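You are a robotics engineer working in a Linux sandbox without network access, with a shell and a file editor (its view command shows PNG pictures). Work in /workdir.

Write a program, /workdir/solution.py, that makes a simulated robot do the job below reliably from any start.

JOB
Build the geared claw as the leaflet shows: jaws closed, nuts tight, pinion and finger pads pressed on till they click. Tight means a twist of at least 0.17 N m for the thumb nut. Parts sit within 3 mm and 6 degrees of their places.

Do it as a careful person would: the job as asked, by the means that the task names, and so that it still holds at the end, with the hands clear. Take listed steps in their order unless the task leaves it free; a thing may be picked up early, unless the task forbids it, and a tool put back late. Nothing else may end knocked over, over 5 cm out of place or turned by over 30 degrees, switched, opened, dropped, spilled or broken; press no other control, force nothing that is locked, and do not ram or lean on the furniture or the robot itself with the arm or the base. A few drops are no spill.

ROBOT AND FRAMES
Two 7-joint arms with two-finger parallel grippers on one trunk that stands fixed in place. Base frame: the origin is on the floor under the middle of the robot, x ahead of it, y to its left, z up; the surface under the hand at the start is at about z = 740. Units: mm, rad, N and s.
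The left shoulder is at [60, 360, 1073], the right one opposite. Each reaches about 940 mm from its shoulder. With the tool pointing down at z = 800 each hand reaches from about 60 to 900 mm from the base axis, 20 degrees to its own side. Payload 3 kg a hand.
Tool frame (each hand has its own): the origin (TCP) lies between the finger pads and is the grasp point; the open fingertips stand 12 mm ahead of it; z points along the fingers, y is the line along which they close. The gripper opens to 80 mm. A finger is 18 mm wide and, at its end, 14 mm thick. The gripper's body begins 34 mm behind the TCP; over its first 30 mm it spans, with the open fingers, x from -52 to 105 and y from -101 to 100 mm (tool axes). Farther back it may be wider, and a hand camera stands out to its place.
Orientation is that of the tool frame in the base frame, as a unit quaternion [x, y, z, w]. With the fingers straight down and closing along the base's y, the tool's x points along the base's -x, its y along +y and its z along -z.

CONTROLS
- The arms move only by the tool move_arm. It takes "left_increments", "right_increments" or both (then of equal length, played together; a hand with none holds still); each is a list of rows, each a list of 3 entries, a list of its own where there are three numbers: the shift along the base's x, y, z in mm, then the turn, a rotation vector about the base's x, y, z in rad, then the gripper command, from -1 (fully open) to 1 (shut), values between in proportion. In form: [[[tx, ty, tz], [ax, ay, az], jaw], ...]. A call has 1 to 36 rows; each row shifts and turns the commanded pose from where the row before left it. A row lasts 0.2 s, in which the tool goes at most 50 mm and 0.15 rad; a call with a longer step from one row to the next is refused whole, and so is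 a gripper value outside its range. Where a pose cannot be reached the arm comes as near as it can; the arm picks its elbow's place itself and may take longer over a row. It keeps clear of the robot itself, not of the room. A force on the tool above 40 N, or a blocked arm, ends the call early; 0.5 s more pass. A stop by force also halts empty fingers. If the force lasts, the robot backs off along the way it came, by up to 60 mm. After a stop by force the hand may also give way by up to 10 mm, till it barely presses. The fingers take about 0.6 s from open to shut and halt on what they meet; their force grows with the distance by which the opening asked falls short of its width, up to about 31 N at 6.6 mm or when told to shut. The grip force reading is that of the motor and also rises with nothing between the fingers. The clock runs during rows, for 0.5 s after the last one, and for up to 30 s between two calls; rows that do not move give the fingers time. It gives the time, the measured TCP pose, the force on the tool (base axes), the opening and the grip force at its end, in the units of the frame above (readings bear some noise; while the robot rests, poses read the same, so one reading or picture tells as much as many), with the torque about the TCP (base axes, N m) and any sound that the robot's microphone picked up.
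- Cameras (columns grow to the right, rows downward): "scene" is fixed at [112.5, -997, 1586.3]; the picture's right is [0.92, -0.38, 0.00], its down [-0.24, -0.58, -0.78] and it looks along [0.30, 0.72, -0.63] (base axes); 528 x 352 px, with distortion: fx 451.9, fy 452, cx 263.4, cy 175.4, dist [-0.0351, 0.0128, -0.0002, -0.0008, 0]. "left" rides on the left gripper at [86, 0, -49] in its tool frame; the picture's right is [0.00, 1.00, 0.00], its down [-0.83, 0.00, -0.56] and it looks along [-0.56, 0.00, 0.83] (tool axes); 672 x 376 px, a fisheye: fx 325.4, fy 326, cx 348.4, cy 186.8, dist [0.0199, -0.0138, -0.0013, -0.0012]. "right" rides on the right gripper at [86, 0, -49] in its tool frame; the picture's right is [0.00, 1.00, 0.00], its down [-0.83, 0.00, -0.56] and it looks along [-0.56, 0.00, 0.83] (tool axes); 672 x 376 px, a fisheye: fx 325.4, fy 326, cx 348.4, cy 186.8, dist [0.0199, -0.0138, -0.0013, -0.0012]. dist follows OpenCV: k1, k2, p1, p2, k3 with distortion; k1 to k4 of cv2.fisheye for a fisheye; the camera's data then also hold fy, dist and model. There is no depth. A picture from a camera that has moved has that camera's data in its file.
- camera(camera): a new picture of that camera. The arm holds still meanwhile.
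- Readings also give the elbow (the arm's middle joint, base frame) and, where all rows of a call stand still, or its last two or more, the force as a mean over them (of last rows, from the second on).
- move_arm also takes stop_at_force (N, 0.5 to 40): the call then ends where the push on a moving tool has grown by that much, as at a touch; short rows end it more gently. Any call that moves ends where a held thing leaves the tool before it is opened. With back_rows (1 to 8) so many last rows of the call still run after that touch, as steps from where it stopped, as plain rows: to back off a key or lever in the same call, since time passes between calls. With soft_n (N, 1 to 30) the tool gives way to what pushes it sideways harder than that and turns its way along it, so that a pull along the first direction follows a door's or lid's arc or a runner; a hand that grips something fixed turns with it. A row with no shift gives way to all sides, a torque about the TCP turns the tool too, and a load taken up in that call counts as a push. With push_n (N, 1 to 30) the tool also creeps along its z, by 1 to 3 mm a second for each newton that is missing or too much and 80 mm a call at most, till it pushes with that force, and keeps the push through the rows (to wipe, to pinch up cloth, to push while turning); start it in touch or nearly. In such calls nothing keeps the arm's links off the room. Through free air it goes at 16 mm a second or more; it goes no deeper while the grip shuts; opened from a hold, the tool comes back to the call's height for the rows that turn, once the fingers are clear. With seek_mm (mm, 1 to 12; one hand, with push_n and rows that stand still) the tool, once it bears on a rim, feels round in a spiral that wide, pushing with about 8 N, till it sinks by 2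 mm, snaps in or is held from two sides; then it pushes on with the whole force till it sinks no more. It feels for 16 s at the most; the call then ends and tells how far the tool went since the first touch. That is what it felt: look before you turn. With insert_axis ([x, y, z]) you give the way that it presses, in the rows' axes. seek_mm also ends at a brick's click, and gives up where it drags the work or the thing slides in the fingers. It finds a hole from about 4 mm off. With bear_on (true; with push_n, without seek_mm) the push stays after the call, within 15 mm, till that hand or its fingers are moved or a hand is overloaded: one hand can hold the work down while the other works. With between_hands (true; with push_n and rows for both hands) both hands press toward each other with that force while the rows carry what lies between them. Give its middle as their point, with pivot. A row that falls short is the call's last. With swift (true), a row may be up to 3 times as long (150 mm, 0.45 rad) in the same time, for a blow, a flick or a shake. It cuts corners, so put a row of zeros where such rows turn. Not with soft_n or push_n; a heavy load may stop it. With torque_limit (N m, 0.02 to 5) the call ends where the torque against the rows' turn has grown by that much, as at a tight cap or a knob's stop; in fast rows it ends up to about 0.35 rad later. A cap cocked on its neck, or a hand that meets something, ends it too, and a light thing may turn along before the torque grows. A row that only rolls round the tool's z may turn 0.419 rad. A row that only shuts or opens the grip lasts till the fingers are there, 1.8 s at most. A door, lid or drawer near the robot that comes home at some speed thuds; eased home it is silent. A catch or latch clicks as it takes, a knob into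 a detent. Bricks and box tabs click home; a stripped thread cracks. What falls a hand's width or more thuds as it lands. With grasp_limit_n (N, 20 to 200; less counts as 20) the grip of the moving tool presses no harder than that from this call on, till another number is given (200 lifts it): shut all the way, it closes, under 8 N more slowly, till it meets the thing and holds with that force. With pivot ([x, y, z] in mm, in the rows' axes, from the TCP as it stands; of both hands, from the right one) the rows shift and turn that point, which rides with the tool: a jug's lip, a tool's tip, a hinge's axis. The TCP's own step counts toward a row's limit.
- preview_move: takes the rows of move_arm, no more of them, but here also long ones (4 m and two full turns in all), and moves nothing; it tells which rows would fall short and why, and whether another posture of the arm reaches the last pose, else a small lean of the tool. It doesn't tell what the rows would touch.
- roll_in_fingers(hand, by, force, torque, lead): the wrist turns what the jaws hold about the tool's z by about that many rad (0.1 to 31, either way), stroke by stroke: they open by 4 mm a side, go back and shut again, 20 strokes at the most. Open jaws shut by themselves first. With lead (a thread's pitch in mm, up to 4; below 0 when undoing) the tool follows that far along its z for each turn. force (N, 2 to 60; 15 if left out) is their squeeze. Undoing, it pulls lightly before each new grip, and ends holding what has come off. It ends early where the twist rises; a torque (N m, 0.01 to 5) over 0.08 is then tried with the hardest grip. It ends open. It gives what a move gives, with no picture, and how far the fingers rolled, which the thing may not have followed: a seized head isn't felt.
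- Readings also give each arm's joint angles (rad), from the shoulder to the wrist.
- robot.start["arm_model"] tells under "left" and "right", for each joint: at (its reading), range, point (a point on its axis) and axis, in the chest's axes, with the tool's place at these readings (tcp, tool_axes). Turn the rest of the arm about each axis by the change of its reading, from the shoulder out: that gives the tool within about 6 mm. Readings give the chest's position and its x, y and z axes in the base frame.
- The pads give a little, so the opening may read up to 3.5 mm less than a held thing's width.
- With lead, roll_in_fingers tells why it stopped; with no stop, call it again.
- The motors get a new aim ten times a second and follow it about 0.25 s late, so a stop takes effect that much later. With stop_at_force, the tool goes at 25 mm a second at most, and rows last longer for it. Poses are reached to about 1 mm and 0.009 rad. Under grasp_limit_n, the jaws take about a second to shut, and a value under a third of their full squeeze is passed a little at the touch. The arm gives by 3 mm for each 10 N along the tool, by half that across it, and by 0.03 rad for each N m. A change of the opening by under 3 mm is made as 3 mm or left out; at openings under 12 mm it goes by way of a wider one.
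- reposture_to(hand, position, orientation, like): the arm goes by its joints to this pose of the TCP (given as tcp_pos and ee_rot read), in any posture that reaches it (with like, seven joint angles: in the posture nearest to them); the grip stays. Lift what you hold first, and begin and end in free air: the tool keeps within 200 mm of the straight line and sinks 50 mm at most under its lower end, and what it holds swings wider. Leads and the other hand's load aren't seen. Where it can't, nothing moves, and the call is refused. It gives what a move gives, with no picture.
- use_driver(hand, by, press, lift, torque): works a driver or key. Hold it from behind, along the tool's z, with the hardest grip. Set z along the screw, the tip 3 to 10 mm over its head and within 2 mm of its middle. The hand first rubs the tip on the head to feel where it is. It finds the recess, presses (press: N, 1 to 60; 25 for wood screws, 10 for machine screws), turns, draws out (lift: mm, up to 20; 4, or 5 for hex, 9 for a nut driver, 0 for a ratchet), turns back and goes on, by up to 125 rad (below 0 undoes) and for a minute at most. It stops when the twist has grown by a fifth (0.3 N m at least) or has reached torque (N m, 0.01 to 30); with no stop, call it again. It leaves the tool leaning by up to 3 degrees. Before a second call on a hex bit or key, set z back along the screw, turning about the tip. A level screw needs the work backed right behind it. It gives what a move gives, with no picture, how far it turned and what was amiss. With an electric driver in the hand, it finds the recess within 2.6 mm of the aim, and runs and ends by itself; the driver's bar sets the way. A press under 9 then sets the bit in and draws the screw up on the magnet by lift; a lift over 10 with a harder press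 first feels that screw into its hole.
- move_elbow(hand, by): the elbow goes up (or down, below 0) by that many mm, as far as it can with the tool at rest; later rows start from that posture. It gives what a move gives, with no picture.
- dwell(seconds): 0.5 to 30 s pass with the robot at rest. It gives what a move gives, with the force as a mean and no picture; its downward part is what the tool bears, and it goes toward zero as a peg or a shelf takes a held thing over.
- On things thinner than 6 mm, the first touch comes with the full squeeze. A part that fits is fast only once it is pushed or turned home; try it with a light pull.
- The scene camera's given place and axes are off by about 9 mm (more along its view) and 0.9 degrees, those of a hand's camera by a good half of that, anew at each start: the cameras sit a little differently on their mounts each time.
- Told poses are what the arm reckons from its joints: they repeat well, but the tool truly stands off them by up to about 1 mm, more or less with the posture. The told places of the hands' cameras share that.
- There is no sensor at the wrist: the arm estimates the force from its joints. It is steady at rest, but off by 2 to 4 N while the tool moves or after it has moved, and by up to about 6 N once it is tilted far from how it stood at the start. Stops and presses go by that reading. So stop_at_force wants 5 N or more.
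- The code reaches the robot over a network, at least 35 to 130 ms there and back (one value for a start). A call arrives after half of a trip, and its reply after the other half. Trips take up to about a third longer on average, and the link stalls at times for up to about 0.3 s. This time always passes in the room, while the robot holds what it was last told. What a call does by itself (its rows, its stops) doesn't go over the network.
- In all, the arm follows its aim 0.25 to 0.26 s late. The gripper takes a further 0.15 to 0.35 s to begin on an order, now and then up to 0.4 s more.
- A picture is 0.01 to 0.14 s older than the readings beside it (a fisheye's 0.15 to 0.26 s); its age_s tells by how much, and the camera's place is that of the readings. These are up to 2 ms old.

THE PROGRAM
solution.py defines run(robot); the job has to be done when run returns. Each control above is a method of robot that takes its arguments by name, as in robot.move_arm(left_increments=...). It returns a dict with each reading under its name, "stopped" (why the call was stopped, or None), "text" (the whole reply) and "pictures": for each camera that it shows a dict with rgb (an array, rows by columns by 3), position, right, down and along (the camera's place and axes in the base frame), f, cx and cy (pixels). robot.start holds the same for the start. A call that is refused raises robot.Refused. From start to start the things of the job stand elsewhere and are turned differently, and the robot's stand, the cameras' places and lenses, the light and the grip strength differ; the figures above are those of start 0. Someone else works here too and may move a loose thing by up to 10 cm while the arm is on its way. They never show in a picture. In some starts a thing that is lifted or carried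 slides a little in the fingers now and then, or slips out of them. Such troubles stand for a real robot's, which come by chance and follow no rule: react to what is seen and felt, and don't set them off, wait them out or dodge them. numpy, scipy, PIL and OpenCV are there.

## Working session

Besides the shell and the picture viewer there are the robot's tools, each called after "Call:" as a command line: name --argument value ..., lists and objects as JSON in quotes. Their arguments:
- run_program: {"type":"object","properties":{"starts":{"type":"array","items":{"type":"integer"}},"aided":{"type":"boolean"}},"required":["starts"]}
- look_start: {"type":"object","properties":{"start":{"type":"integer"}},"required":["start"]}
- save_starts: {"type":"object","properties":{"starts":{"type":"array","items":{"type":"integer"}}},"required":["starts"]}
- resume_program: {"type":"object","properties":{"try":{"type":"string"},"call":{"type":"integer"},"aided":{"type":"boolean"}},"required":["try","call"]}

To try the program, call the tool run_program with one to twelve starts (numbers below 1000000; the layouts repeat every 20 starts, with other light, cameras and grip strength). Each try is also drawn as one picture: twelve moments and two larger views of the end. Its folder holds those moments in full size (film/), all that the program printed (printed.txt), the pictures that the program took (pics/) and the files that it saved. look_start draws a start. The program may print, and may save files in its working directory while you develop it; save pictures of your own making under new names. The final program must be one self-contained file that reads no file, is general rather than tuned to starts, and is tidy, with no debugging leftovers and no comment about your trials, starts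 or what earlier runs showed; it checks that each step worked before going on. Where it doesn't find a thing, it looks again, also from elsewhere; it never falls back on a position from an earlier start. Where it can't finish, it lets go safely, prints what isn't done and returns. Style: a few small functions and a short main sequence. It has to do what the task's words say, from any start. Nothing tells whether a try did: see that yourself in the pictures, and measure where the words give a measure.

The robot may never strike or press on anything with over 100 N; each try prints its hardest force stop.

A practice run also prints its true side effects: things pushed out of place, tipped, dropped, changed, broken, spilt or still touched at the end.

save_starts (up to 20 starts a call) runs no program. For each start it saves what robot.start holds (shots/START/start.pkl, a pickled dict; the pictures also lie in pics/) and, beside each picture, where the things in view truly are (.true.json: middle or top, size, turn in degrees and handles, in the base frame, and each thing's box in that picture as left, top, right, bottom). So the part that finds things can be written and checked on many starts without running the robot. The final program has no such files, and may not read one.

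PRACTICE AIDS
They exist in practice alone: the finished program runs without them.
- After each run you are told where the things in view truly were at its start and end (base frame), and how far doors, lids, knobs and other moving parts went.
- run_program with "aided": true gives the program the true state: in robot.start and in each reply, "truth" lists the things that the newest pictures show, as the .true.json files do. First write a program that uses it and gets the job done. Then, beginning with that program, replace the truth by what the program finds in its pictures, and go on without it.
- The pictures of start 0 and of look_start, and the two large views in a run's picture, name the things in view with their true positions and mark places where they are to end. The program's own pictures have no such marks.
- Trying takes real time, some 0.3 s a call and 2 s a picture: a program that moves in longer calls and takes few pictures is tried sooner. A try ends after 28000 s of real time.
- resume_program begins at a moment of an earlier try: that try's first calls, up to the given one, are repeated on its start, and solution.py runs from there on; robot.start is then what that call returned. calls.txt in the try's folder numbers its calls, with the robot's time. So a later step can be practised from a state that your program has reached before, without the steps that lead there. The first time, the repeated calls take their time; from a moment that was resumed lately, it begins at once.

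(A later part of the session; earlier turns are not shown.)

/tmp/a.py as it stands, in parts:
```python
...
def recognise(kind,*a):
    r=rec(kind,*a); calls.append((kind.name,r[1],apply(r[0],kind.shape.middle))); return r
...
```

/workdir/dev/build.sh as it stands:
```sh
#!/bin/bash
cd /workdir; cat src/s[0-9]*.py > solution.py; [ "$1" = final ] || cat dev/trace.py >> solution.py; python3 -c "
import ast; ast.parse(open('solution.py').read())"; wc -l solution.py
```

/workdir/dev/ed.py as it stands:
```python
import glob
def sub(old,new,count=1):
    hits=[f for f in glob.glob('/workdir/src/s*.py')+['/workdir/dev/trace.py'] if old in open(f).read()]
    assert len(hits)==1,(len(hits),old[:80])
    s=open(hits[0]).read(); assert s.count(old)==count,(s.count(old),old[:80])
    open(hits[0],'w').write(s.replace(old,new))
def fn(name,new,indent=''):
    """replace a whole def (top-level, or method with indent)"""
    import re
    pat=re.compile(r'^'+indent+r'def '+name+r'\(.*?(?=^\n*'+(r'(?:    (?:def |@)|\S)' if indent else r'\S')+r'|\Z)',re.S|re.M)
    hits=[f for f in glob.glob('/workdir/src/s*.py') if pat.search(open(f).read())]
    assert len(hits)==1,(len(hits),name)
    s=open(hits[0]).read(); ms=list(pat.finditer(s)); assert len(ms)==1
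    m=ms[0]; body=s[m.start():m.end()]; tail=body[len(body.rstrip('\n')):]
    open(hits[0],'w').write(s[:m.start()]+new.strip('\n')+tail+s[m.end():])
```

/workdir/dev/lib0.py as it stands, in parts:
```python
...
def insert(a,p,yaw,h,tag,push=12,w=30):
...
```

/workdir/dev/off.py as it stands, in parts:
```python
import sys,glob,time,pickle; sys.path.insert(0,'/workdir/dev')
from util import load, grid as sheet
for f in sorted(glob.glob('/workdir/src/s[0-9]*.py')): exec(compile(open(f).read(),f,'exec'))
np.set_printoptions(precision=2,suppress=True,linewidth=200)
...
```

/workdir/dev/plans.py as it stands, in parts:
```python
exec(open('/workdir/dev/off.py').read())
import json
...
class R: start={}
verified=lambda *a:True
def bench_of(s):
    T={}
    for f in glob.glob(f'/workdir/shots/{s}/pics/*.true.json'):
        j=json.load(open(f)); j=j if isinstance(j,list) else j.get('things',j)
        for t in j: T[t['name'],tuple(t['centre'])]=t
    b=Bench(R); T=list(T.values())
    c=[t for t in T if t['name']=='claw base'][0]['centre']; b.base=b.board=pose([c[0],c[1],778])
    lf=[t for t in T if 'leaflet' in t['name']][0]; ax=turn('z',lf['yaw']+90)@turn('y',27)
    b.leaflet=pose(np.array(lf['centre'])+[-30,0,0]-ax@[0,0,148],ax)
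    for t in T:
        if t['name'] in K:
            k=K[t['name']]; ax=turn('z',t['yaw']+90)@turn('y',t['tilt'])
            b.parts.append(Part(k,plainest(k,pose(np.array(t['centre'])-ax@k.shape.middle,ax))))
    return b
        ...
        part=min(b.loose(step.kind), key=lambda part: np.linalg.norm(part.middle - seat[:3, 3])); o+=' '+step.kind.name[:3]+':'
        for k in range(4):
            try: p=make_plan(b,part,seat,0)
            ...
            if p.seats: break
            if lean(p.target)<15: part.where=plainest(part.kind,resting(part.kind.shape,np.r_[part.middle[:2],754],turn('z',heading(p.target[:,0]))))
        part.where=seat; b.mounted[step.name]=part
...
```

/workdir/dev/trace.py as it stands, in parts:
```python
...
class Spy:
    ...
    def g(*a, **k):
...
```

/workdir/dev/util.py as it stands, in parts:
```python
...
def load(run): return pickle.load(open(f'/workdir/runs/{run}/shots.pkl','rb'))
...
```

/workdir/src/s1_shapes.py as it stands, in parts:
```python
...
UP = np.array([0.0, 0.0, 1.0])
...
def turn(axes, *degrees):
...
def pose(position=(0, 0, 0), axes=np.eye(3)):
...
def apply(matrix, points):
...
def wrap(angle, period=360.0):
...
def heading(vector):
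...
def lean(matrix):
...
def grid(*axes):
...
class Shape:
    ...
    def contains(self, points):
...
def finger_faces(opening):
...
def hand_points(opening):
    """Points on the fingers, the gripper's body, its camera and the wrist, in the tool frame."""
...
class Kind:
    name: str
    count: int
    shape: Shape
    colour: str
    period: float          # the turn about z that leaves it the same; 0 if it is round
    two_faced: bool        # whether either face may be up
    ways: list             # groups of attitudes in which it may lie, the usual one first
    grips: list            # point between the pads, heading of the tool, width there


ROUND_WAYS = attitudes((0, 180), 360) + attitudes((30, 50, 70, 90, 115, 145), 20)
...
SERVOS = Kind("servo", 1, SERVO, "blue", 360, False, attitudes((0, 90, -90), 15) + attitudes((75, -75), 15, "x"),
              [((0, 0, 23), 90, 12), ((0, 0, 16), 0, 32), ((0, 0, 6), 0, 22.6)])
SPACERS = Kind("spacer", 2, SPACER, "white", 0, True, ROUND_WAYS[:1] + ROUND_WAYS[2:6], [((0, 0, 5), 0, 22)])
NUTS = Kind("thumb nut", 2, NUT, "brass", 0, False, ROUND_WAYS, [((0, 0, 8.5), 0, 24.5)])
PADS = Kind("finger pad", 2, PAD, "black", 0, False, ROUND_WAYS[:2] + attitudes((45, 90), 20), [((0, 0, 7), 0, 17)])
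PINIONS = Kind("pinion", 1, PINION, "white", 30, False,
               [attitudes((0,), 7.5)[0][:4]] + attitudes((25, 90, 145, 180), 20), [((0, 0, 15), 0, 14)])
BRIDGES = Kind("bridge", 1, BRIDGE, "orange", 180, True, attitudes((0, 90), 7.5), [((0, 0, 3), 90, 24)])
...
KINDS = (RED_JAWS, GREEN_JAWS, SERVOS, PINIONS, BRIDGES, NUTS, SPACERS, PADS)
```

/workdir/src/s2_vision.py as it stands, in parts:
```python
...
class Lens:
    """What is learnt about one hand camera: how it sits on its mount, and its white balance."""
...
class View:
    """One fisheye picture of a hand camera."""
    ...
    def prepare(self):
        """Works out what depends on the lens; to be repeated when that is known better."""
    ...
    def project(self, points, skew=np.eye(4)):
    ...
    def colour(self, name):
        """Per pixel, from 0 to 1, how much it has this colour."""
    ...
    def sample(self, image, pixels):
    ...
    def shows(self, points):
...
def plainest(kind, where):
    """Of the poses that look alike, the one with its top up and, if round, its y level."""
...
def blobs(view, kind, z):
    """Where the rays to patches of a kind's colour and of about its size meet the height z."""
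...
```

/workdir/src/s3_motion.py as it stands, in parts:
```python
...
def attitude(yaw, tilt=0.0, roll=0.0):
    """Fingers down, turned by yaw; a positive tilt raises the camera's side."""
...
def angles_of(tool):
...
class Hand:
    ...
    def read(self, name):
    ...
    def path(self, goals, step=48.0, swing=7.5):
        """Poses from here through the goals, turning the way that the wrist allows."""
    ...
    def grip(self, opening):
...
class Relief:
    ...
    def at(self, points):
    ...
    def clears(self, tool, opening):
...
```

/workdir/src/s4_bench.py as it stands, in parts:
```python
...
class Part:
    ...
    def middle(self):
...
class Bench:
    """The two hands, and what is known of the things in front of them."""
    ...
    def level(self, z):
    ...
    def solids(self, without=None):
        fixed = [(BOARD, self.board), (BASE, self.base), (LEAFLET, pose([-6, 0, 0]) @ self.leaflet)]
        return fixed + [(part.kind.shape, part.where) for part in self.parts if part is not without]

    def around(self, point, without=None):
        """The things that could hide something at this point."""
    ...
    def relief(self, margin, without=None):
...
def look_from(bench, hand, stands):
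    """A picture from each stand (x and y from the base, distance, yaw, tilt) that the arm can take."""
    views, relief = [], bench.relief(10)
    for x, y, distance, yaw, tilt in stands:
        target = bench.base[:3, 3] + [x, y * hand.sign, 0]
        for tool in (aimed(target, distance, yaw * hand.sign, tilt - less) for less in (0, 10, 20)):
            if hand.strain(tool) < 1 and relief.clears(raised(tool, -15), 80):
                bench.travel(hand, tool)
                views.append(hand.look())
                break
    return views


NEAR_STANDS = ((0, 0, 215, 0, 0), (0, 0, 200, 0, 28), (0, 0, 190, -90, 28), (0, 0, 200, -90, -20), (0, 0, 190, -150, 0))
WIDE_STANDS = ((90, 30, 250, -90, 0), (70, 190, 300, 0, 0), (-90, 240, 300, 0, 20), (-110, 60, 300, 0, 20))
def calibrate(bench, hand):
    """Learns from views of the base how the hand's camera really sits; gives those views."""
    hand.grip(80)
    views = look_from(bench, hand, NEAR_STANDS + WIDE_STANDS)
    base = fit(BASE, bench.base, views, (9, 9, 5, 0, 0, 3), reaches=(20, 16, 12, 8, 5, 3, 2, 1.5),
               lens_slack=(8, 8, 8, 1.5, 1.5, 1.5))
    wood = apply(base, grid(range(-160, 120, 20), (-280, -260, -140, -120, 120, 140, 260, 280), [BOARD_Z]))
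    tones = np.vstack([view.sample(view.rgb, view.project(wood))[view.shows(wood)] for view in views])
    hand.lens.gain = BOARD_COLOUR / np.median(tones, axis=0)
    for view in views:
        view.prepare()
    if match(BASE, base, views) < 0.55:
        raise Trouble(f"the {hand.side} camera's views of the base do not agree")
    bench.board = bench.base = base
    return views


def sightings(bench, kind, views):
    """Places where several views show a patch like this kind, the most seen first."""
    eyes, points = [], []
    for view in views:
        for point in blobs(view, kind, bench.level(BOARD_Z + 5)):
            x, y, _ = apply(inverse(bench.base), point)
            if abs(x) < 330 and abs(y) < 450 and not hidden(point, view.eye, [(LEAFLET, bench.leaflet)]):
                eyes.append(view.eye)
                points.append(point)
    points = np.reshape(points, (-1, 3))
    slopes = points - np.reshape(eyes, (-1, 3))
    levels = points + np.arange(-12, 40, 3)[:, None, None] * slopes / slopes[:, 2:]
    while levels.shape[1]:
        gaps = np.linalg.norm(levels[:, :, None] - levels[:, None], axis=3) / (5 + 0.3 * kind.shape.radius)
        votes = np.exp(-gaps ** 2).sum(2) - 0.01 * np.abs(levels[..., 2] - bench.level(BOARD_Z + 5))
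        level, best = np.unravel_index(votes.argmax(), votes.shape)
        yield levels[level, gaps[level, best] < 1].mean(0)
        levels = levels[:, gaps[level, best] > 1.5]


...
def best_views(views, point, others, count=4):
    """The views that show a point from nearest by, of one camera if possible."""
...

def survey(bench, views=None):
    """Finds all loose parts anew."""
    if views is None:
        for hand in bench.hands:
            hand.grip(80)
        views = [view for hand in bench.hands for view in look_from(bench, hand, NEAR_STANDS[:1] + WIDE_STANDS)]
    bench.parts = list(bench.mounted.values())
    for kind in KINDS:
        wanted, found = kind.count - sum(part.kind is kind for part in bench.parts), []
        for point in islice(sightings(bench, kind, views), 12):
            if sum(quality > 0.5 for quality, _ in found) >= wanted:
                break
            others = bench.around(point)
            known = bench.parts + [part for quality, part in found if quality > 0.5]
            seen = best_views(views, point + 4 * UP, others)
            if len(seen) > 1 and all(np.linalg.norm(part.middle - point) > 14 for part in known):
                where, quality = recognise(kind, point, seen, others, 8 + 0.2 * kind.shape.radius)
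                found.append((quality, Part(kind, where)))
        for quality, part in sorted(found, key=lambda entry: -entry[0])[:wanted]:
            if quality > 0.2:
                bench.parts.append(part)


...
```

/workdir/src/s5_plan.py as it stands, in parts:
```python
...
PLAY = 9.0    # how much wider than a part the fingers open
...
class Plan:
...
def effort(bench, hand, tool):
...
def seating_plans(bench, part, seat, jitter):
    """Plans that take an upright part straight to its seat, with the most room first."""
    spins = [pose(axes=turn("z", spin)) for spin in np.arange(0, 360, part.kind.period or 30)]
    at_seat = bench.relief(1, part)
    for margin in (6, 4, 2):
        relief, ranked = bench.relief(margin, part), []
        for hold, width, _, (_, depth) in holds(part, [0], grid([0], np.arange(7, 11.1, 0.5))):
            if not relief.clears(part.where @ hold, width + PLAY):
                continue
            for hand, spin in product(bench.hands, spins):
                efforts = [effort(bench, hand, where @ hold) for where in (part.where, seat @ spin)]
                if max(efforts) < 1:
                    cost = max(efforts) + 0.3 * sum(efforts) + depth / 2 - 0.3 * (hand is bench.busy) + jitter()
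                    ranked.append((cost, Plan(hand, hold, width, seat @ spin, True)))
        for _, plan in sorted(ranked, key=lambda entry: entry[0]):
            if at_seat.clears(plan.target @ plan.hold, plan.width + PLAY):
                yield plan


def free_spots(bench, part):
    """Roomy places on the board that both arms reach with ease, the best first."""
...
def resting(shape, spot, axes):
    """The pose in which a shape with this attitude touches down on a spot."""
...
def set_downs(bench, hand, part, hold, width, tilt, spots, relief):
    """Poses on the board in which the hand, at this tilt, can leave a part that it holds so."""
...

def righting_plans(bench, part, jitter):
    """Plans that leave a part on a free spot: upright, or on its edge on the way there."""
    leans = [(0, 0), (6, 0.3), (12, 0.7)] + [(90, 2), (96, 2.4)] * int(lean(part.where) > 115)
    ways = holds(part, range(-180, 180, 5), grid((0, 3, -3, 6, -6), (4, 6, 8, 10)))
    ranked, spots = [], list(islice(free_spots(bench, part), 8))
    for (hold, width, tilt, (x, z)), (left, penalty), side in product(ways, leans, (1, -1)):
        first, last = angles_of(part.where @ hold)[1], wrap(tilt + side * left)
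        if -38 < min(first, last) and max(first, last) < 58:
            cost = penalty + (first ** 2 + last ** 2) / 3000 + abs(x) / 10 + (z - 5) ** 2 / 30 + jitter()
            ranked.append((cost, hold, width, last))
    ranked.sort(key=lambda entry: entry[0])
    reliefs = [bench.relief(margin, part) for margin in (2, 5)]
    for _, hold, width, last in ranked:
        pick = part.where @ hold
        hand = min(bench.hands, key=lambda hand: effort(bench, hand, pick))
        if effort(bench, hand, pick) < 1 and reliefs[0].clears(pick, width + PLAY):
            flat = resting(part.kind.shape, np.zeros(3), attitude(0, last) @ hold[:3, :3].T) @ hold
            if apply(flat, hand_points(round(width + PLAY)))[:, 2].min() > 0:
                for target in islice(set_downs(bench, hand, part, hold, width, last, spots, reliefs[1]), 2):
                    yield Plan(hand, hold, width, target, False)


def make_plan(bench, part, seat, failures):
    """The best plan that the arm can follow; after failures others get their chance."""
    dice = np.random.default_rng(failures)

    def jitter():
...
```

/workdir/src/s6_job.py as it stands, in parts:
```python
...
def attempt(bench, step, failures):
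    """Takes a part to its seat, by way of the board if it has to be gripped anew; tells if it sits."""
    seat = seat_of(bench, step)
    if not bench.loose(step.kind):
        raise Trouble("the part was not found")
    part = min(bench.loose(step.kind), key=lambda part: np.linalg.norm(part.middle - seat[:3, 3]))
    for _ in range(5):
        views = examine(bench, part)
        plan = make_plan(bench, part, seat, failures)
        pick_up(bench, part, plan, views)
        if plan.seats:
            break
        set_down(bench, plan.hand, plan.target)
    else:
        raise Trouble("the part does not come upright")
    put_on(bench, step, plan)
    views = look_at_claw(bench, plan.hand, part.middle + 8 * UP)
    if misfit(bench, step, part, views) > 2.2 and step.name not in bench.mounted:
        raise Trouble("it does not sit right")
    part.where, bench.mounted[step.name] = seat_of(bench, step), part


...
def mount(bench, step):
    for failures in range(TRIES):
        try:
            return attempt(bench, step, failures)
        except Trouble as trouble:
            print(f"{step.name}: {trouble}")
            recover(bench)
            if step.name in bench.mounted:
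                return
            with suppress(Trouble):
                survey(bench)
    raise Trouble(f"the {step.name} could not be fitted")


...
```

```bash
cd /workdir; cat > /tmp/e.py <<'E'
import sys; sys.path.insert(0,'/workdir/dev')
from ed import *
sub("""    grips: list            # point between the pads, heading of the tool, width there
""","""    grips: list            # point between the pads, heading of the tool, width there
    steady: float = 20     # the lean from which it safely falls back upright
""")
sub("[((0, 0, 23), 90, 12), ((0, 0, 16), 0, 32), ((0, 0, 6), 0, 22.6)])","[((0, 0, 23), 90, 12), ((0, 0, 16), 0, 32), ((0, 0, 6), 0, 22.6)], 6)")
sub("[((0, 0, 5), 0, 22)])","[((0, 0, 5), 0, 22)], 40)")
sub("[((0, 0, 8.5), 0, 24.5)])","[((0, 0, 8.5), 0, 24.5)], 40)")
sub("""    leans = [(0, 0), (6, 0.3), (12, 0.7)] + [(90, 2), (96, 2.4)] * int(lean(part.where) > 115)
""","""    now = lean(part.where)
    leans = [(left, left / 25) for left in (0, 6, 12, 20, 30, 40) if left <= min(part.kind.steady, now + 1)]
    leans += [(90, 3.5), (96, 4)] * int(now > 60) + [(180, 6)] * int(now > 115)
""")
sub('''upright, or on its edge on the way there."""''','''upright if possible, else as near to that as it will lie."""''')
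E
python3 /tmp/e.py; dev/build.sh
python3 - <<'E'
s=open('dev/plans.py').read()
s=s.replace("    b=Bench(R); T=list(T.values())\n","    b=Bench(R); T=LAY.get(s) or list(T.values())\n")
s=s.replace("verified=lambda","TIP,LAY=pickle.load(open('/workdir/dev/tipped.pkl','rb'))\nverified=lambda")
s=s.replace("lf=[t for t in T if 'leaflet' in t['name']][0];","lf=([t for t in T if 'leaflet' in t['name']]+[dict(yaw=-90,centre=[c[0]+290,c[1],873])])[0];")
s=s.replace("            b.parts.append(Part(k,plainest(k,pose(np.array(t['centre'])-ax@k.shape.middle,ax))))","            b.parts.append(Part(k,TIP.get((s,t['name'],tuple(t['centre'])),plainest(k,pose(np.array(t['centre'])-ax@k.shape.middle,ax)))))")
s=s.replace("if lean(p.target)<15:","if lean(p.target)<50:").replace("""@p.hold)[1]:.0f})\"""","""@p.hold)[1]:.0f},l{lean(p.target):.0f})\"""").replace("range(4):","range(5):")
open('dev/plans.py','w').write(s)
E
export OMP_NUM_THREADS=1; python3 dev/plans.py 2 3 4 5 6 7 8 9 & python3 dev/plans.py 10 11 12 14 18 19; wait
```

```text
1413 solution.py
2  ser:L spa:L spa:L red:L gre:L bri:L thu:r(l52,t-3>-35,l20)R thu:R pin:L fin:R fin:R 11
3  ser:l(l0,t10>10,l0)!L spa:L spa:L red:L gre:R bri:R thu:l(l92,t42>-30,l20)L thu:FAIL pin:R fin:L fin:L 10
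4  ser:l(l0,t-0>-0,l0)L spa:R spa:L red:L gre:R bri:L thu:L thu:r(l180,t-35>49,l96)!l(l96,t46>-30,l20)R pin:R fin:R fin:R 23
5  ser:L spa:L spa:L red:L gre:R bri:R thu:R thu:R pin:R fin:L fin:r(l0,t5>5,l0)!R 11
6  ser:r(l0,t-0>-0,l0)R spa:L spa:R red:R gre:R bri:L thu:L thu:L pin:L fin:L fin:L 9
7  ser:L spa:L spa:R red:R gre:R bri:L thu:R thu:L pin:R fin:R fin:R 8
8  ser:L spa:L spa:L red:L gre:R bri:L thu:L thu:r(l40,t-5>35,l0)L pin:L fin:L fin:L 8
9  ser:R spa:R spa:R red:L gre:L bri:L thu:l(l89,t-11>-10,l90)r(l90,t50>-28,l12)R thu:L pin:L fin:L fin:R 10
10  ser:L spa:L spa:R red:R gre:R bri:R thu:FAIL thu:L pin:L fin:L fin:R 24
11  ser:R spa:l(l88,t-3>45,l40)L spa:L red:L gre:R bri:R thu:R thu:R pin:R fin:R fin:R 10
12  ser:L! spa:L spa:L red:L gre:R bri:R thu:R thu:l(l90,t50>-28,l12)R pin:R fin:R fin:L 12
14  ser:R spa:R spa:r(l56,t11>-33,l12)R red:R gre:R bri:L thu:L thu:r(l180,t-5>-5,l180)l(l180,t0>-0,l180)l(l180,t-0>-0,l180)l(l180,t-0>-0,l180)l(l180,t-0>-0,l180) pin:L fin:R fin:R 46
18  ser:L spa:R spa:L red:L gre:R bri:L thu:FAIL thu:L pin:L fin:L fin:L 8
19  ser:R spa:R spa:R red:R gre:R bri:L thu:r(l90,t50>-34,l6)R thu:L pin:L fin:L fin:L 7
```

```bash
cd /workdir; cat > /tmp/t.py <<'E'
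exec(open('/workdir/dev/plans.py').read().split("if __name__")[0])
for s,c in ((3,(470,-207)),(18,(321,162)),(10,(678,-162)),(14,(629,-170))):
    b=bench_of(s); part=min(b.parts,key=lambda p:np.linalg.norm(p.middle[:2]-c))
    b.parts=[p for p in b.parts if p.kind in (NUTS,PADS,PINIONS)]
    print(s,b.base[:3,3],'leaf',b.leaflet[:3,3],round(heading(b.leaflet[:,0])),[(p.kind.name[:3],p.middle.round()) for p in b.parts])
    rel=b.relief(2,part); res=[]
    for spin,tilt,skew,x,z in product(range(0,360,15),range(-180,180,5),(0,10,-10),(0,4,-4,8,-8),(4,7,10)):
        ax=attitude(spin,tilt)@turn('z',skew); _,cl,po=part.where[2,:3]@ax
        if abs(cl)>.3 or po>-.55: continue
        pick=part.where@pose(np.array([0,0,8.5])-ax@[x,0,z],ax)
        P=apply(pick,hand_points(33)); g=P[:,2]-rel.at(P)
        res.append((g.min(),spin,tilt,skew,x,z,angles_of(pick).round(),hand_points(33)[g.argmin()].round(),[round(float(effort(b,h,pick)),2) for h in b.hands]))
    ok=[r for r in res if r[0]>.2 and min(r[-1])<1]; print(len(res),len(ok))
    ok.sort(key=lambda r:abs(r[3])/10+abs(r[4])/4+r[5]/4+abs(r[6][2])/10)
    for r in (ok or sorted(res,key=lambda r:-r[0]))[:6]: print('   ',round(r[0],1),*r[1:])
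E
python3 /tmp/t.py
```

```text
3 [670. -20. 778.] leaf [832.81 -74.   741.13] 0 [('pin', array([ 740., -130.,  764.])), ('thu', array([ 466., -146.,  751.])), ('fin', array([660.,  95., 761.])), ('thu', array([ 471., -208.,  750.])), ('fin', array([696., 101., 761.]))]
7020 266
    2.7 0 40 0 -8 4 [12. -2.  0.] [ 9. 16. 12.] [0.57, 0.77]
    2.7 0 40 10 -4 4 [ 2. -2.  0.] [  9. -31.  12.] [0.55, 0.7]
    3.2 0 45 0 -8 4 [12.  3.  0.] [-9. 16. 12.] [0.49, 0.77]
    3.1 0 50 0 -8 4 [12.  8.  0.] [-9. 16. 12.] [0.41, 0.77]
    3.1 180 -50 0 8 4 [-168.   -8.   -0.] [ 9. 16. 12.] [0.87, 0.68]
    3.2 180 -45 0 8 4 [-168.   -3.   -0.] [ 9. 16. 12.] [0.87, 0.64]
18 [520.  30. 778.] leaf [732.28  30.03 741.13] 12 [('pin', array([590., -80., 764.])), ('thu', array([321., 162., 751.])), ('fin', array([488., 141., 761.])), ('thu', array([ 339., -234.,  760.])), ('fin', array([631.,  96., 761.]))]
5370 75
    0.9 0 70 10 -8 7 [14. 10. -2.] [ -9. -31.   5.] [0.66, 0.91]
    0.9 180 -70 10 8 7 [-166.  -10.    2.] [ 9. 31.  5.] [0.58, 0.91]
    1.2 0 75 10 -8 7 [14. 15. -3.] [ -9. -31.   5.] [0.66, 0.86]
    1.2 180 -75 10 8 7 [-166.  -15.    3.] [ 9. 31.  5.] [0.58, 0.86]
    1.3 0 80 10 -8 7 [13. 20. -4.] [ -9. -27.   5.] [0.66, 0.81]
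    1.3 180 -80 10 8 7 [-167.  -20.    4.] [ 9. 27.  5.] [0.58, 0.81]
10 [520. -70. 778.] leaf [ 691.9  -104.52  741.13] 3 [('pin', array([ 376., -109.,  764.])), ('thu', array([ 316., -334.,  746.])), ('fin', array([ 633., -103.,  761.])), ('thu', array([ 678., -162.,  747.])), ('fin', array([440.,  45., 761.]))]
24840 2
    1.1 180 170 0 -4 10 [ -0. -10.   0.] [  9. -31.  12.] [0.43, 0.97]
    0.4 180 170 0 -8 10 [ -0. -10.   0.] [  9. -31.  12.] [0.43, 0.96]
14 [470. -20. 778.] leaf [667.97 -70.31 741.13] -4 [('pin', array([ 511., -115.,  764.])), ('thu', array([ 629., -171.,  747.])), ('fin', array([396.,  92., 761.])), ('thu', array([313., -86., 760.])), ('fin', array([504.,  74., 761.]))]
24840 71
    0.3 180 165 0 0 10 [ -0. -15.   0.] [  9. -31.  12.] [0.47, 0.82]
    1.0 180 170 0 0 10 [ -0. -10.   0.] [  9. -31.  12.] [0.44, 0.86]
    1.8 180 175 0 0 10 [-0. -5.  0.] [  9. -31.  12.] [0.44, 0.91]
    0.3 195 165 0 0 10 [-15. -15.   0.] [  9. -31.  12.] [0.54, 0.79]
    1.0 195 170 0 0 10 [-15. -10.   0.] [  9. -31.  12.] [0.54, 0.84]
    0.6 0 -155 0 -4 10 [180.  25.  -0.] [-9. 31. 12.] [0.8, 0.76]
```

```bash
cd /workdir; cat > /tmp/e.py <<'E'
import sys; sys.path.insert(0,'/workdir/dev')
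from ed import *
fn("holds",'''
def holds(part, tilts, offsets, skews=(0,)):
    """Ways to grip a part from above with the pads about level: (hold, width, tilt to its axis, offset)."""
    spins = range(0, 360, 180 if part.kind.period >= 180 else 15)
    for (point, yaw, width), spin, tilt, skew in product(part.kind.grips, spins, tilts, skews):
        axes = attitude(yaw + spin, tilt) @ turn("z", skew)
        _, closing, pointing = part.where[2, :3] @ axes
        if abs(closing) < 0.15 and pointing < -0.55:
            for x, z in offsets:
                hold = pose(point - axes @ [x, 0, z], axes)
                if not part.kind.shape.contains(apply(hold, finger_faces(width + 2))).any():
                    yield hold, width, tilt, (x, z, skew)
''')
sub("for hold, width, _, (_, depth) in holds","for hold, width, _, (_, depth, _) in holds")
fn("righting_plans",'''
def righting_plans(bench, part, jitter):
    """Plans that leave a part on a free spot: upright if possible, else as near to that as it will lie."""
    now, ranked = lean(part.where), []
    leans = [(left, left / 25) for left in (0, 6, 12, 20, 30, 40) if left <= min(part.kind.steady, now + 1)]
    leans += [(90, 6), (96, 6.3)] * int(now > 60) + [(180, 12)] * int(now > 115)
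    offsets, skews = grid((0, 4, -4, 8, -8), (4, 6, 8, 10, 11.5)), (0, 10, -10) if 15 < now < 165 else (0,)
    for hold, width, tilt, (x, z, skew) in holds(part, range(-180, 180, 5), offsets, skews):
        first = angles_of(part.where @ hold)[1]
        cost = first ** 2 / 3000 + x ** 2 / 50 + (z - 5) ** 2 / 30 + abs(skew) / 8 + jitter()
        for (left, penalty), side in product(leans, (1, -1)):
            last = wrap(tilt + side * left)
            if -38 < min(first, last) and max(first, last) < 58:
                ranked.append((cost + penalty + last ** 2 / 3000, hold, width, last))
    ranked.sort(key=lambda entry: entry[0])
    near, wide = bench.relief(2, part), bench.relief(5, part)
    spots = list(islice(free_spots(bench, part), 8))
    for _, hold, width, last in ranked:
        pick = part.where @ hold
        flat = resting(part.kind.shape, np.zeros(3), attitude(0, last) @ hold[:3, :3].T) @ hold
        if apply(flat, hand_points(round(width + PLAY)))[:, 2].min() > 0 and near.clears(pick, width + PLAY):
            hand = min(bench.hands, key=lambda hand: effort(bench, hand, pick))
            if effort(bench, hand, pick) < 1:
                for target in islice(set_downs(bench, hand, part, hold, width, last, spots, wide), 2):
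                    yield Plan(hand, hold, width, target, False)
''')
sub("pose([-6, 0, 0]) @ self.leaflet","pose([-3, 0, 0]) @ self.leaflet")
E
python3 /tmp/e.py; dev/build.sh; export OMP_NUM_THREADS=1; python3 dev/plans.py 2 3 4 5 8 9 & python3 dev/plans.py 10 11 12 14 18 19; wait
cat >> dev/off.py <<'E'
def shots(run):
    out=[]; lenses={}
    for s in pickle.load(open(f'/workdir/runs/{run}/shots.pkl','rb')):
        key=(s['side'],s['skew'].tobytes(),np.asarray(s['gain']).tobytes())
        if key not in lenses: lenses[key]=Lens(); lenses[key].skew,lenses[key].gain=s['skew'],s['gain']
        s['lens']=lenses[key]; out.append(s)
    return out
def view_of(s,lens=None):
    v=View.__new__(View); v.rgb=cv2.imdecode(s['rgb'],1).astype(np.float32); v.lens=lens or s['lens']
    for k in ('tool','opening','focal','centre','warp'): setattr(v,k,s[k])
    v.prepare(); return v
KN={k.name:k for k in KINDS}
E
cat > /tmp/t.py <<'E'
exec(open('/workdir/dev/off.py').read())
S=[s for s in shots('014_start6') if 366<s['clock']<422 and s['tag']=='look_from']
V=[view_of(s) for s in S]; print([(s['side'][0],s['clock']) for s in S])
class R: start={}
b=Bench(R); b.base=b.board=S[0]['base']; b.leaflet=pose([664,-168,740],turn('y',27))
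pt=np.array([355,-340,765.])
for v in V: print(v.shows(pt)[0],[p.round() for p in blobs(v,BRIDGES,759)])
for p in islice(sightings(b,BRIDGES,V),4):
    seen=best_views(V,p+4*UP,b.around(p)); w,q=recognise(BRIDGES,p,seen,b.around(p),16); print(p,len(seen),w[:3,3],q)
ims=[np.vstack([cv2.getRectSubPix(v.rgb.astype(np.uint8),(200,160),tuple(map(float,v.project(pt)))),cv2.getRectSubPix(np.dstack([v.colour('orange')*255]*3).astype(np.uint8),(200,160),tuple(map(float,v.project(pt))))]) for v in V if v.shows(pt)[0]]
cv2.imwrite('v/a.png',np.hstack(ims)[...,::-1])
for v in V:
    if v.shows(pt)[0]: print(v.sample(v.hsv,v.project(pt[None]+[0,0,3])), v.sample(v.hsv,v.project(pt[None]+[0,-60,-11])))
E
python3 /tmp/t.py
```

```text
1415 solution.py
2  ser:L spa:L spa:L red:L gre:L bri:L thu:r(l52,t-3>-35,l20)R thu:R pin:L fin:R fin:R 10
3  ser:l(l0,t10>10,l0)!L spa:L spa:L red:L gre:R bri:R thu:l(l92,t42>-30,l20)L thu:r(l42,t-2>40,l0)R pin:R fin:L fin:L 8
4  ser:l(l0,t-0>-0,l0)L spa:R spa:L red:L gre:R bri:L thu:L thu:r(l180,t-35>49,l96)!l(l96,t46>-30,l20)R pin:R fin:R fin:R 13
5  ser:L spa:L spa:L red:L gre:R bri:R thu:R thu:R pin:R fin:L fin:r(l0,t5>5,l0)!R 10
8  ser:L spa:L spa:L red:L gre:R bri:L thu:L thu:l(l40,t-20>20,l0)L pin:L fin:L fin:L 9
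9  ser:R spa:R spa:R red:L gre:L bri:L thu:l(l89,t-6>-5,l90)r(l90,t50>-28,l12)R thu:L pin:L fin:L fin:R 11
10  ser:L spa:L spa:R red:R gre:R bri:R thu:r(l180,t-15>-15,l180)l(l180,t55>-29,l96)l(l96,t46>-30,l20)L thu:L pin:L fin:L fin:R 14
11  ser:R spa:l(l88,t-3>45,l40)L spa:L red:L gre:R bri:R thu:R thu:R pin:R fin:R fin:R 8
12  ser:L! spa:L spa:L red:L gre:R bri:R thu:R thu:l(l90,t50>-28,l12)R pin:R fin:R fin:L 11
14  ser:R spa:R spa:r(l56,t21>-23,l12)!R red:R gre:R bri:L thu:L thu:r(l180,t-0>0,l180)l(l180,t55>-29,l96)l(l96,t31>-35,l30)L pin:L fin:R fin:R 15
18  ser:L spa:R spa:L red:L gre:R bri:L thu:r(l59,t-30>30,l5)L thu:L pin:L fin:L fin:L 10
19  ser:R spa:R spa:R red:R gre:R bri:L thu:r(l90,t-30>48,l12)R thu:L pin:L fin:L fin:L 8
[('r', 377.4), ('r', 382.2), ('r', 386.9), ('r', 390.2), ('r', 393.9), ('l', 401.8), ('l', 406.3), ('l', 414.1), ('l', 417.2), ('l', 420.9)]
False [array([ 747., -140.,  759.]), array([ 762., -168.,  759.]), array([ 395., -108.,  759.]), array([ 356., -328.,  759.])]
False [array([935.,  59., 759.]), array([ 709., -114.,  759.]), array([ 940., -126.,  759.]), array([ 729., -124.,  759.]), array([ 918., -163.,  759.]), array([ 730., -268.,  759.]), array([ 691., -271.,  759.]), array([ 712., -285.,  759.])]
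False [array([ 705., -310.,  759.]), array([ 732., -291.,  759.]), array([ 553., -730.,  759.]), array([ 538., -615.,  759.])]
True [array([564., -79., 759.]), array([ 547., -658.,  759.]), array([ 544., -683.,  759.]), array([ 551., -730.,  759.]), array([ 511., -787.,  759.]), array([ 390., -105.,  759.]), array([ 356., -340.,  759.])]
True [array([ 538., -632.,  759.]), array([ 511., -648.,  759.]), array([488.,  64., 759.]), array([ 397., -147.,  759.]), array([397., -81., 759.]), array([ 357., -345.,  759.])]
False [array([ 750., -138.,  759.]), array([ 753., -165.,  759.]), array([ 737., -610.,  759.]), array([ 398., -120.,  759.]), array([ 357., -334.,  759.])]
False [array([ 729., -388.,  759.]), array([ 701., -331.,  759.]), array([ 932., -297.,  759.]), array([ 732., -199.,  759.]), array([ 702., -182.,  759.]), array([ 710., -163.,  759.])]
False [array([1152., -589.,  759.]), array([1119., -570.,  759.]), array([ 761., -202.,  759.]), array([ 763., -375.,  759.]), array([ 717., -177.,  759.]), array([ 716., -323.,  759.])]
False [array([ 713., -323.,  759.]), array([ 358., -329.,  759.])]
True [array([ 358., -348.,  759.])]
[ 358.26 -344.6   750.05] 3 [ 342.26 -360.6   735.05] 0.0Traceback (most recent call last):
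  File "/tmp/t.py", line 9, in <module>
    seen=best_views(V,p+4*UP,b.around(p)); w,q=recognise(BRIDGES,p,seen,b.around(p),16); print(p,len(seen),w[:3,3],q)
                                               ~~~~~~~~~^^^^^^^^^^^^^^^^^^^^^^^^^^^^^^^
  File "/workdir/src/s2_vision.py", line 258, in recognise
    where = fit(shape, where, views, (3, 3, 3, 12, 12, 12), others)
  File "/workdir/src/s2_vision.py", line 164, in fit
    values, lens, seat = np.zeros(loose.sum()), views[0].lens, views[0].lens.skew
                                                ~~~~~^^^
IndexError: list index out of range
```

View /workdir/v/a.png

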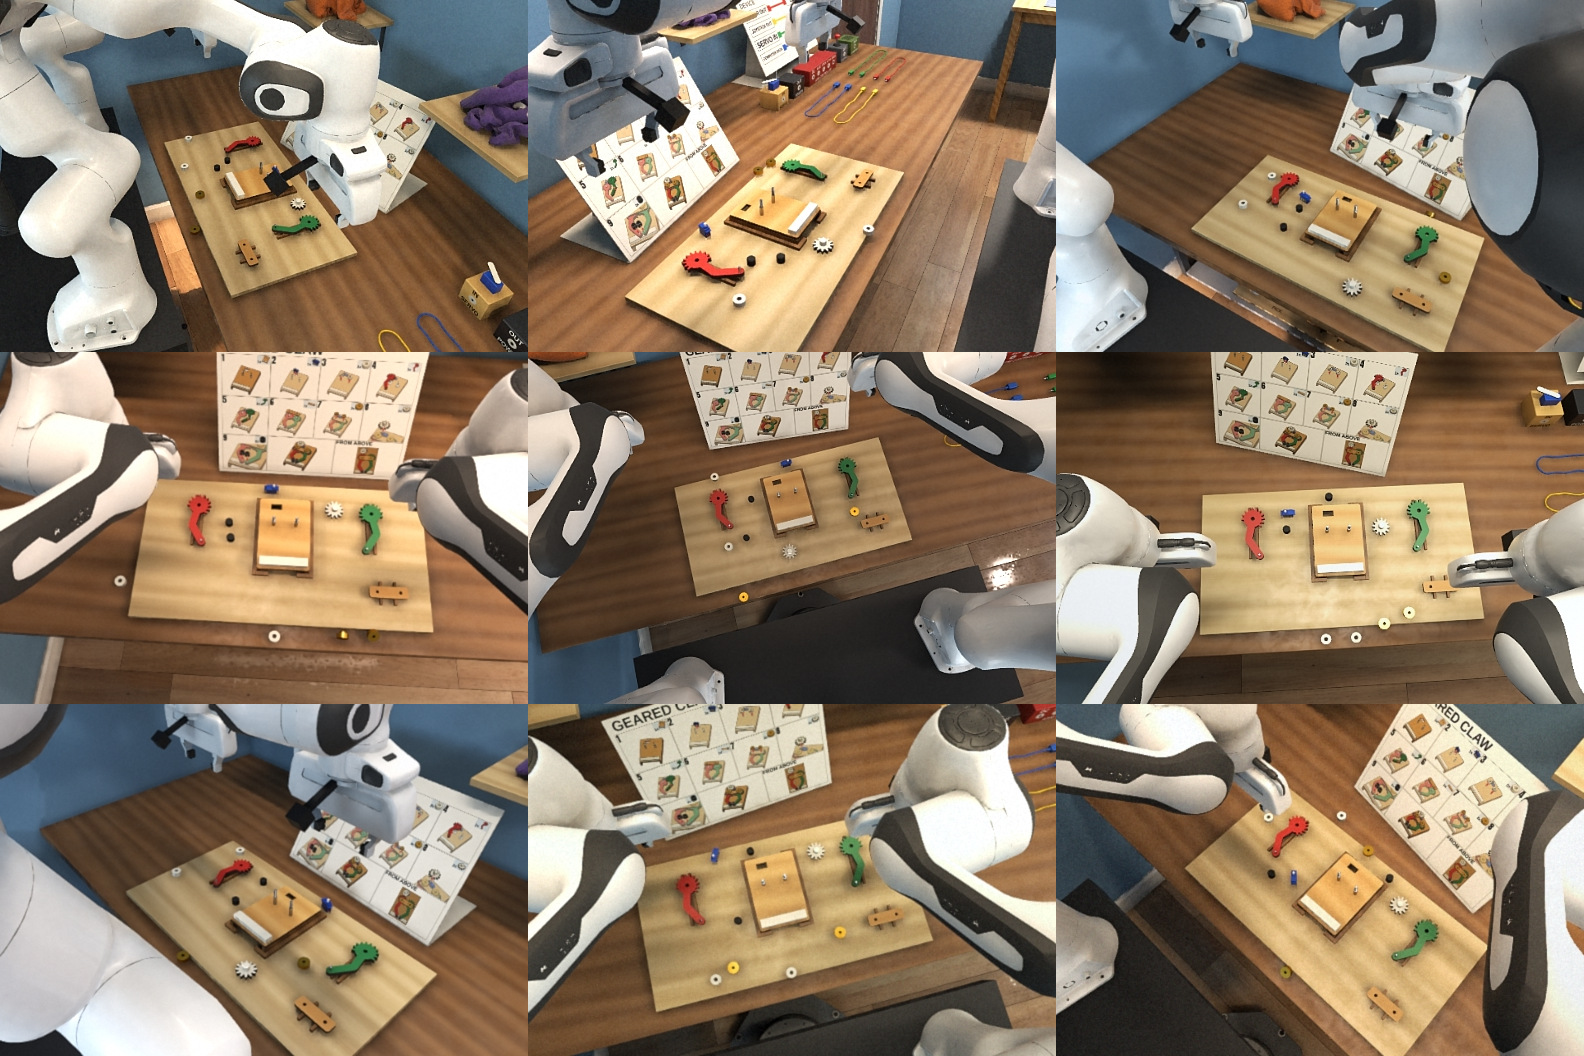

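```bash
cd /workdir; cat > /tmp/e.py <<'E'
import sys; sys.path.insert(0,'/workdir/dev')
from ed import *
sub('''def survey(bench, views=None):
    """Finds all loose parts anew."""
    if views is None:
        for hand in bench.hands:
            hand.grip(80)
        views = [view for hand in bench.hands for view in look_from(bench, hand, NEAR_STANDS[:1] + WIDE_STANDS)]
    bench.parts = list(bench.mounted.values())
''','''def look_again(bench, times):
    """New views of the table, each time from somewhat other places."""
    spread, aside = ((1, 0), (1.3, 35), (1.7, -35))[times % 3]
    stands = [(x + aside, y * spread, *rest) for x, y, *rest in NEAR_STANDS[:1] + WIDE_STANDS]
    return [view for hand in bench.hands for view in look_from(bench, hand, stands)]


def survey(bench, views):
    """Finds all loose parts anew."""
    bench.parts = list(bench.mounted.values())
    relief = bench.relief(0)
''')
sub('''            others = bench.around(point)
            known''','''            point[2] = max(point[2], min(relief.at(point), bench.level(0)) + 5)
            others = bench.around(point)
            known''')
sub('''    views, relief = [], bench.relief(10)
''','''    views, relief, hand.opening = [], bench.relief(10), 80.0
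''')
sub('''    hand.grip(80)
    views = look_from''','''    views = look_from''')
sub("abs(y) < 450","abs(y) < 600")
sub('''                survey(bench)
''','''                survey(bench, look_again(bench, failures))
''')
E
python3 /tmp/e.py; dev/build.sh
```

```text
1419 solution.py
```

Call:
run_program --starts '[0,2,3,4,9,10,11,14,18]' --aided true

```text
start 0: the simulator could not run this start; take another

start 2: the simulator could not run this start; take another

start 3: the simulator could not run this start; take another

start 4: the simulator could not run this start; take another

start 9: the simulator could not run this start; take another

start 10: the simulator could not run this start; take another

start 11: the program ran to its end; ended at 1265 s after 369 calls; force stops 0; side effects: none; picture: runs/015_start11/film.png
truly, at the start (base frame, mm): micro servo middle [670.0, 17.0, 770.0], turned 175.0 degrees; bridge plate middle [455.0, -290.0, 765.0], turned -90.0 degrees; red jaw middle [596.0, 120.0, 771.0], turned -90.0 degrees; nylon spacer middle [716.0, 147.0, 750.0], turned -85.0 degrees; green jaw middle [596.0, -260.0, 771.0], turned -90.0 degrees; nylon spacer middle [507.0, 214.0, 759.0], turned -145.0 degrees; white pinion middle [640.0, -180.0, 764.0], turned -90.0 degrees; thumb nut middle [498.0, -249.0, 760.0], turned 46.0 degrees; finger pad middle [681.0, -104.0, 761.0], turned 139.0 degrees; thumb nut middle [417.0, -88.0, 760.0], turned -152.0 degrees; finger pad middle [520.0, 49.0, 761.0], turned -156.0 degrees; claw base middle [570.0, -70.0, 786.0], turned -90.0 degrees; claw project board middle [540.0, -70.0, 751.0], turned -90.0 degrees; geared claw leaflet middle [864.0, -89.0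, 873.0], turned -85.0 degrees
truly, at the end (base frame, mm): bridge plate middle [590.0, -71.0, 801.0], turned -90.0 degrees; red jaw middle [556.0, -47.0, 798.0], turned -89.0 degrees; green jaw middle [557.0, -94.0, 798.0], turned -90.0 degrees; nylon spacer middle [590.0, -95.0, 783.0], turned -145.0 degrees; white pinion middle [633.0, -46.0, 798.0], turned -120.0 degrees; thumb nut middle [590.0, -94.0, 811.0], turned 84.0 degrees; finger pad middle [504.0, -79.0, 805.0], turned 33.0 degrees; thumb nut middle [590.0, -46.0, 811.0], turned -144.0 degrees; finger pad middle [504.0, -62.0, 805.0], turned -156.0 degrees
green finger pad: it has slid too far in the fingers
The claw is built.

start 14: the simulator could not run this start; take another

start 18: the simulator could not run this start; take another
```

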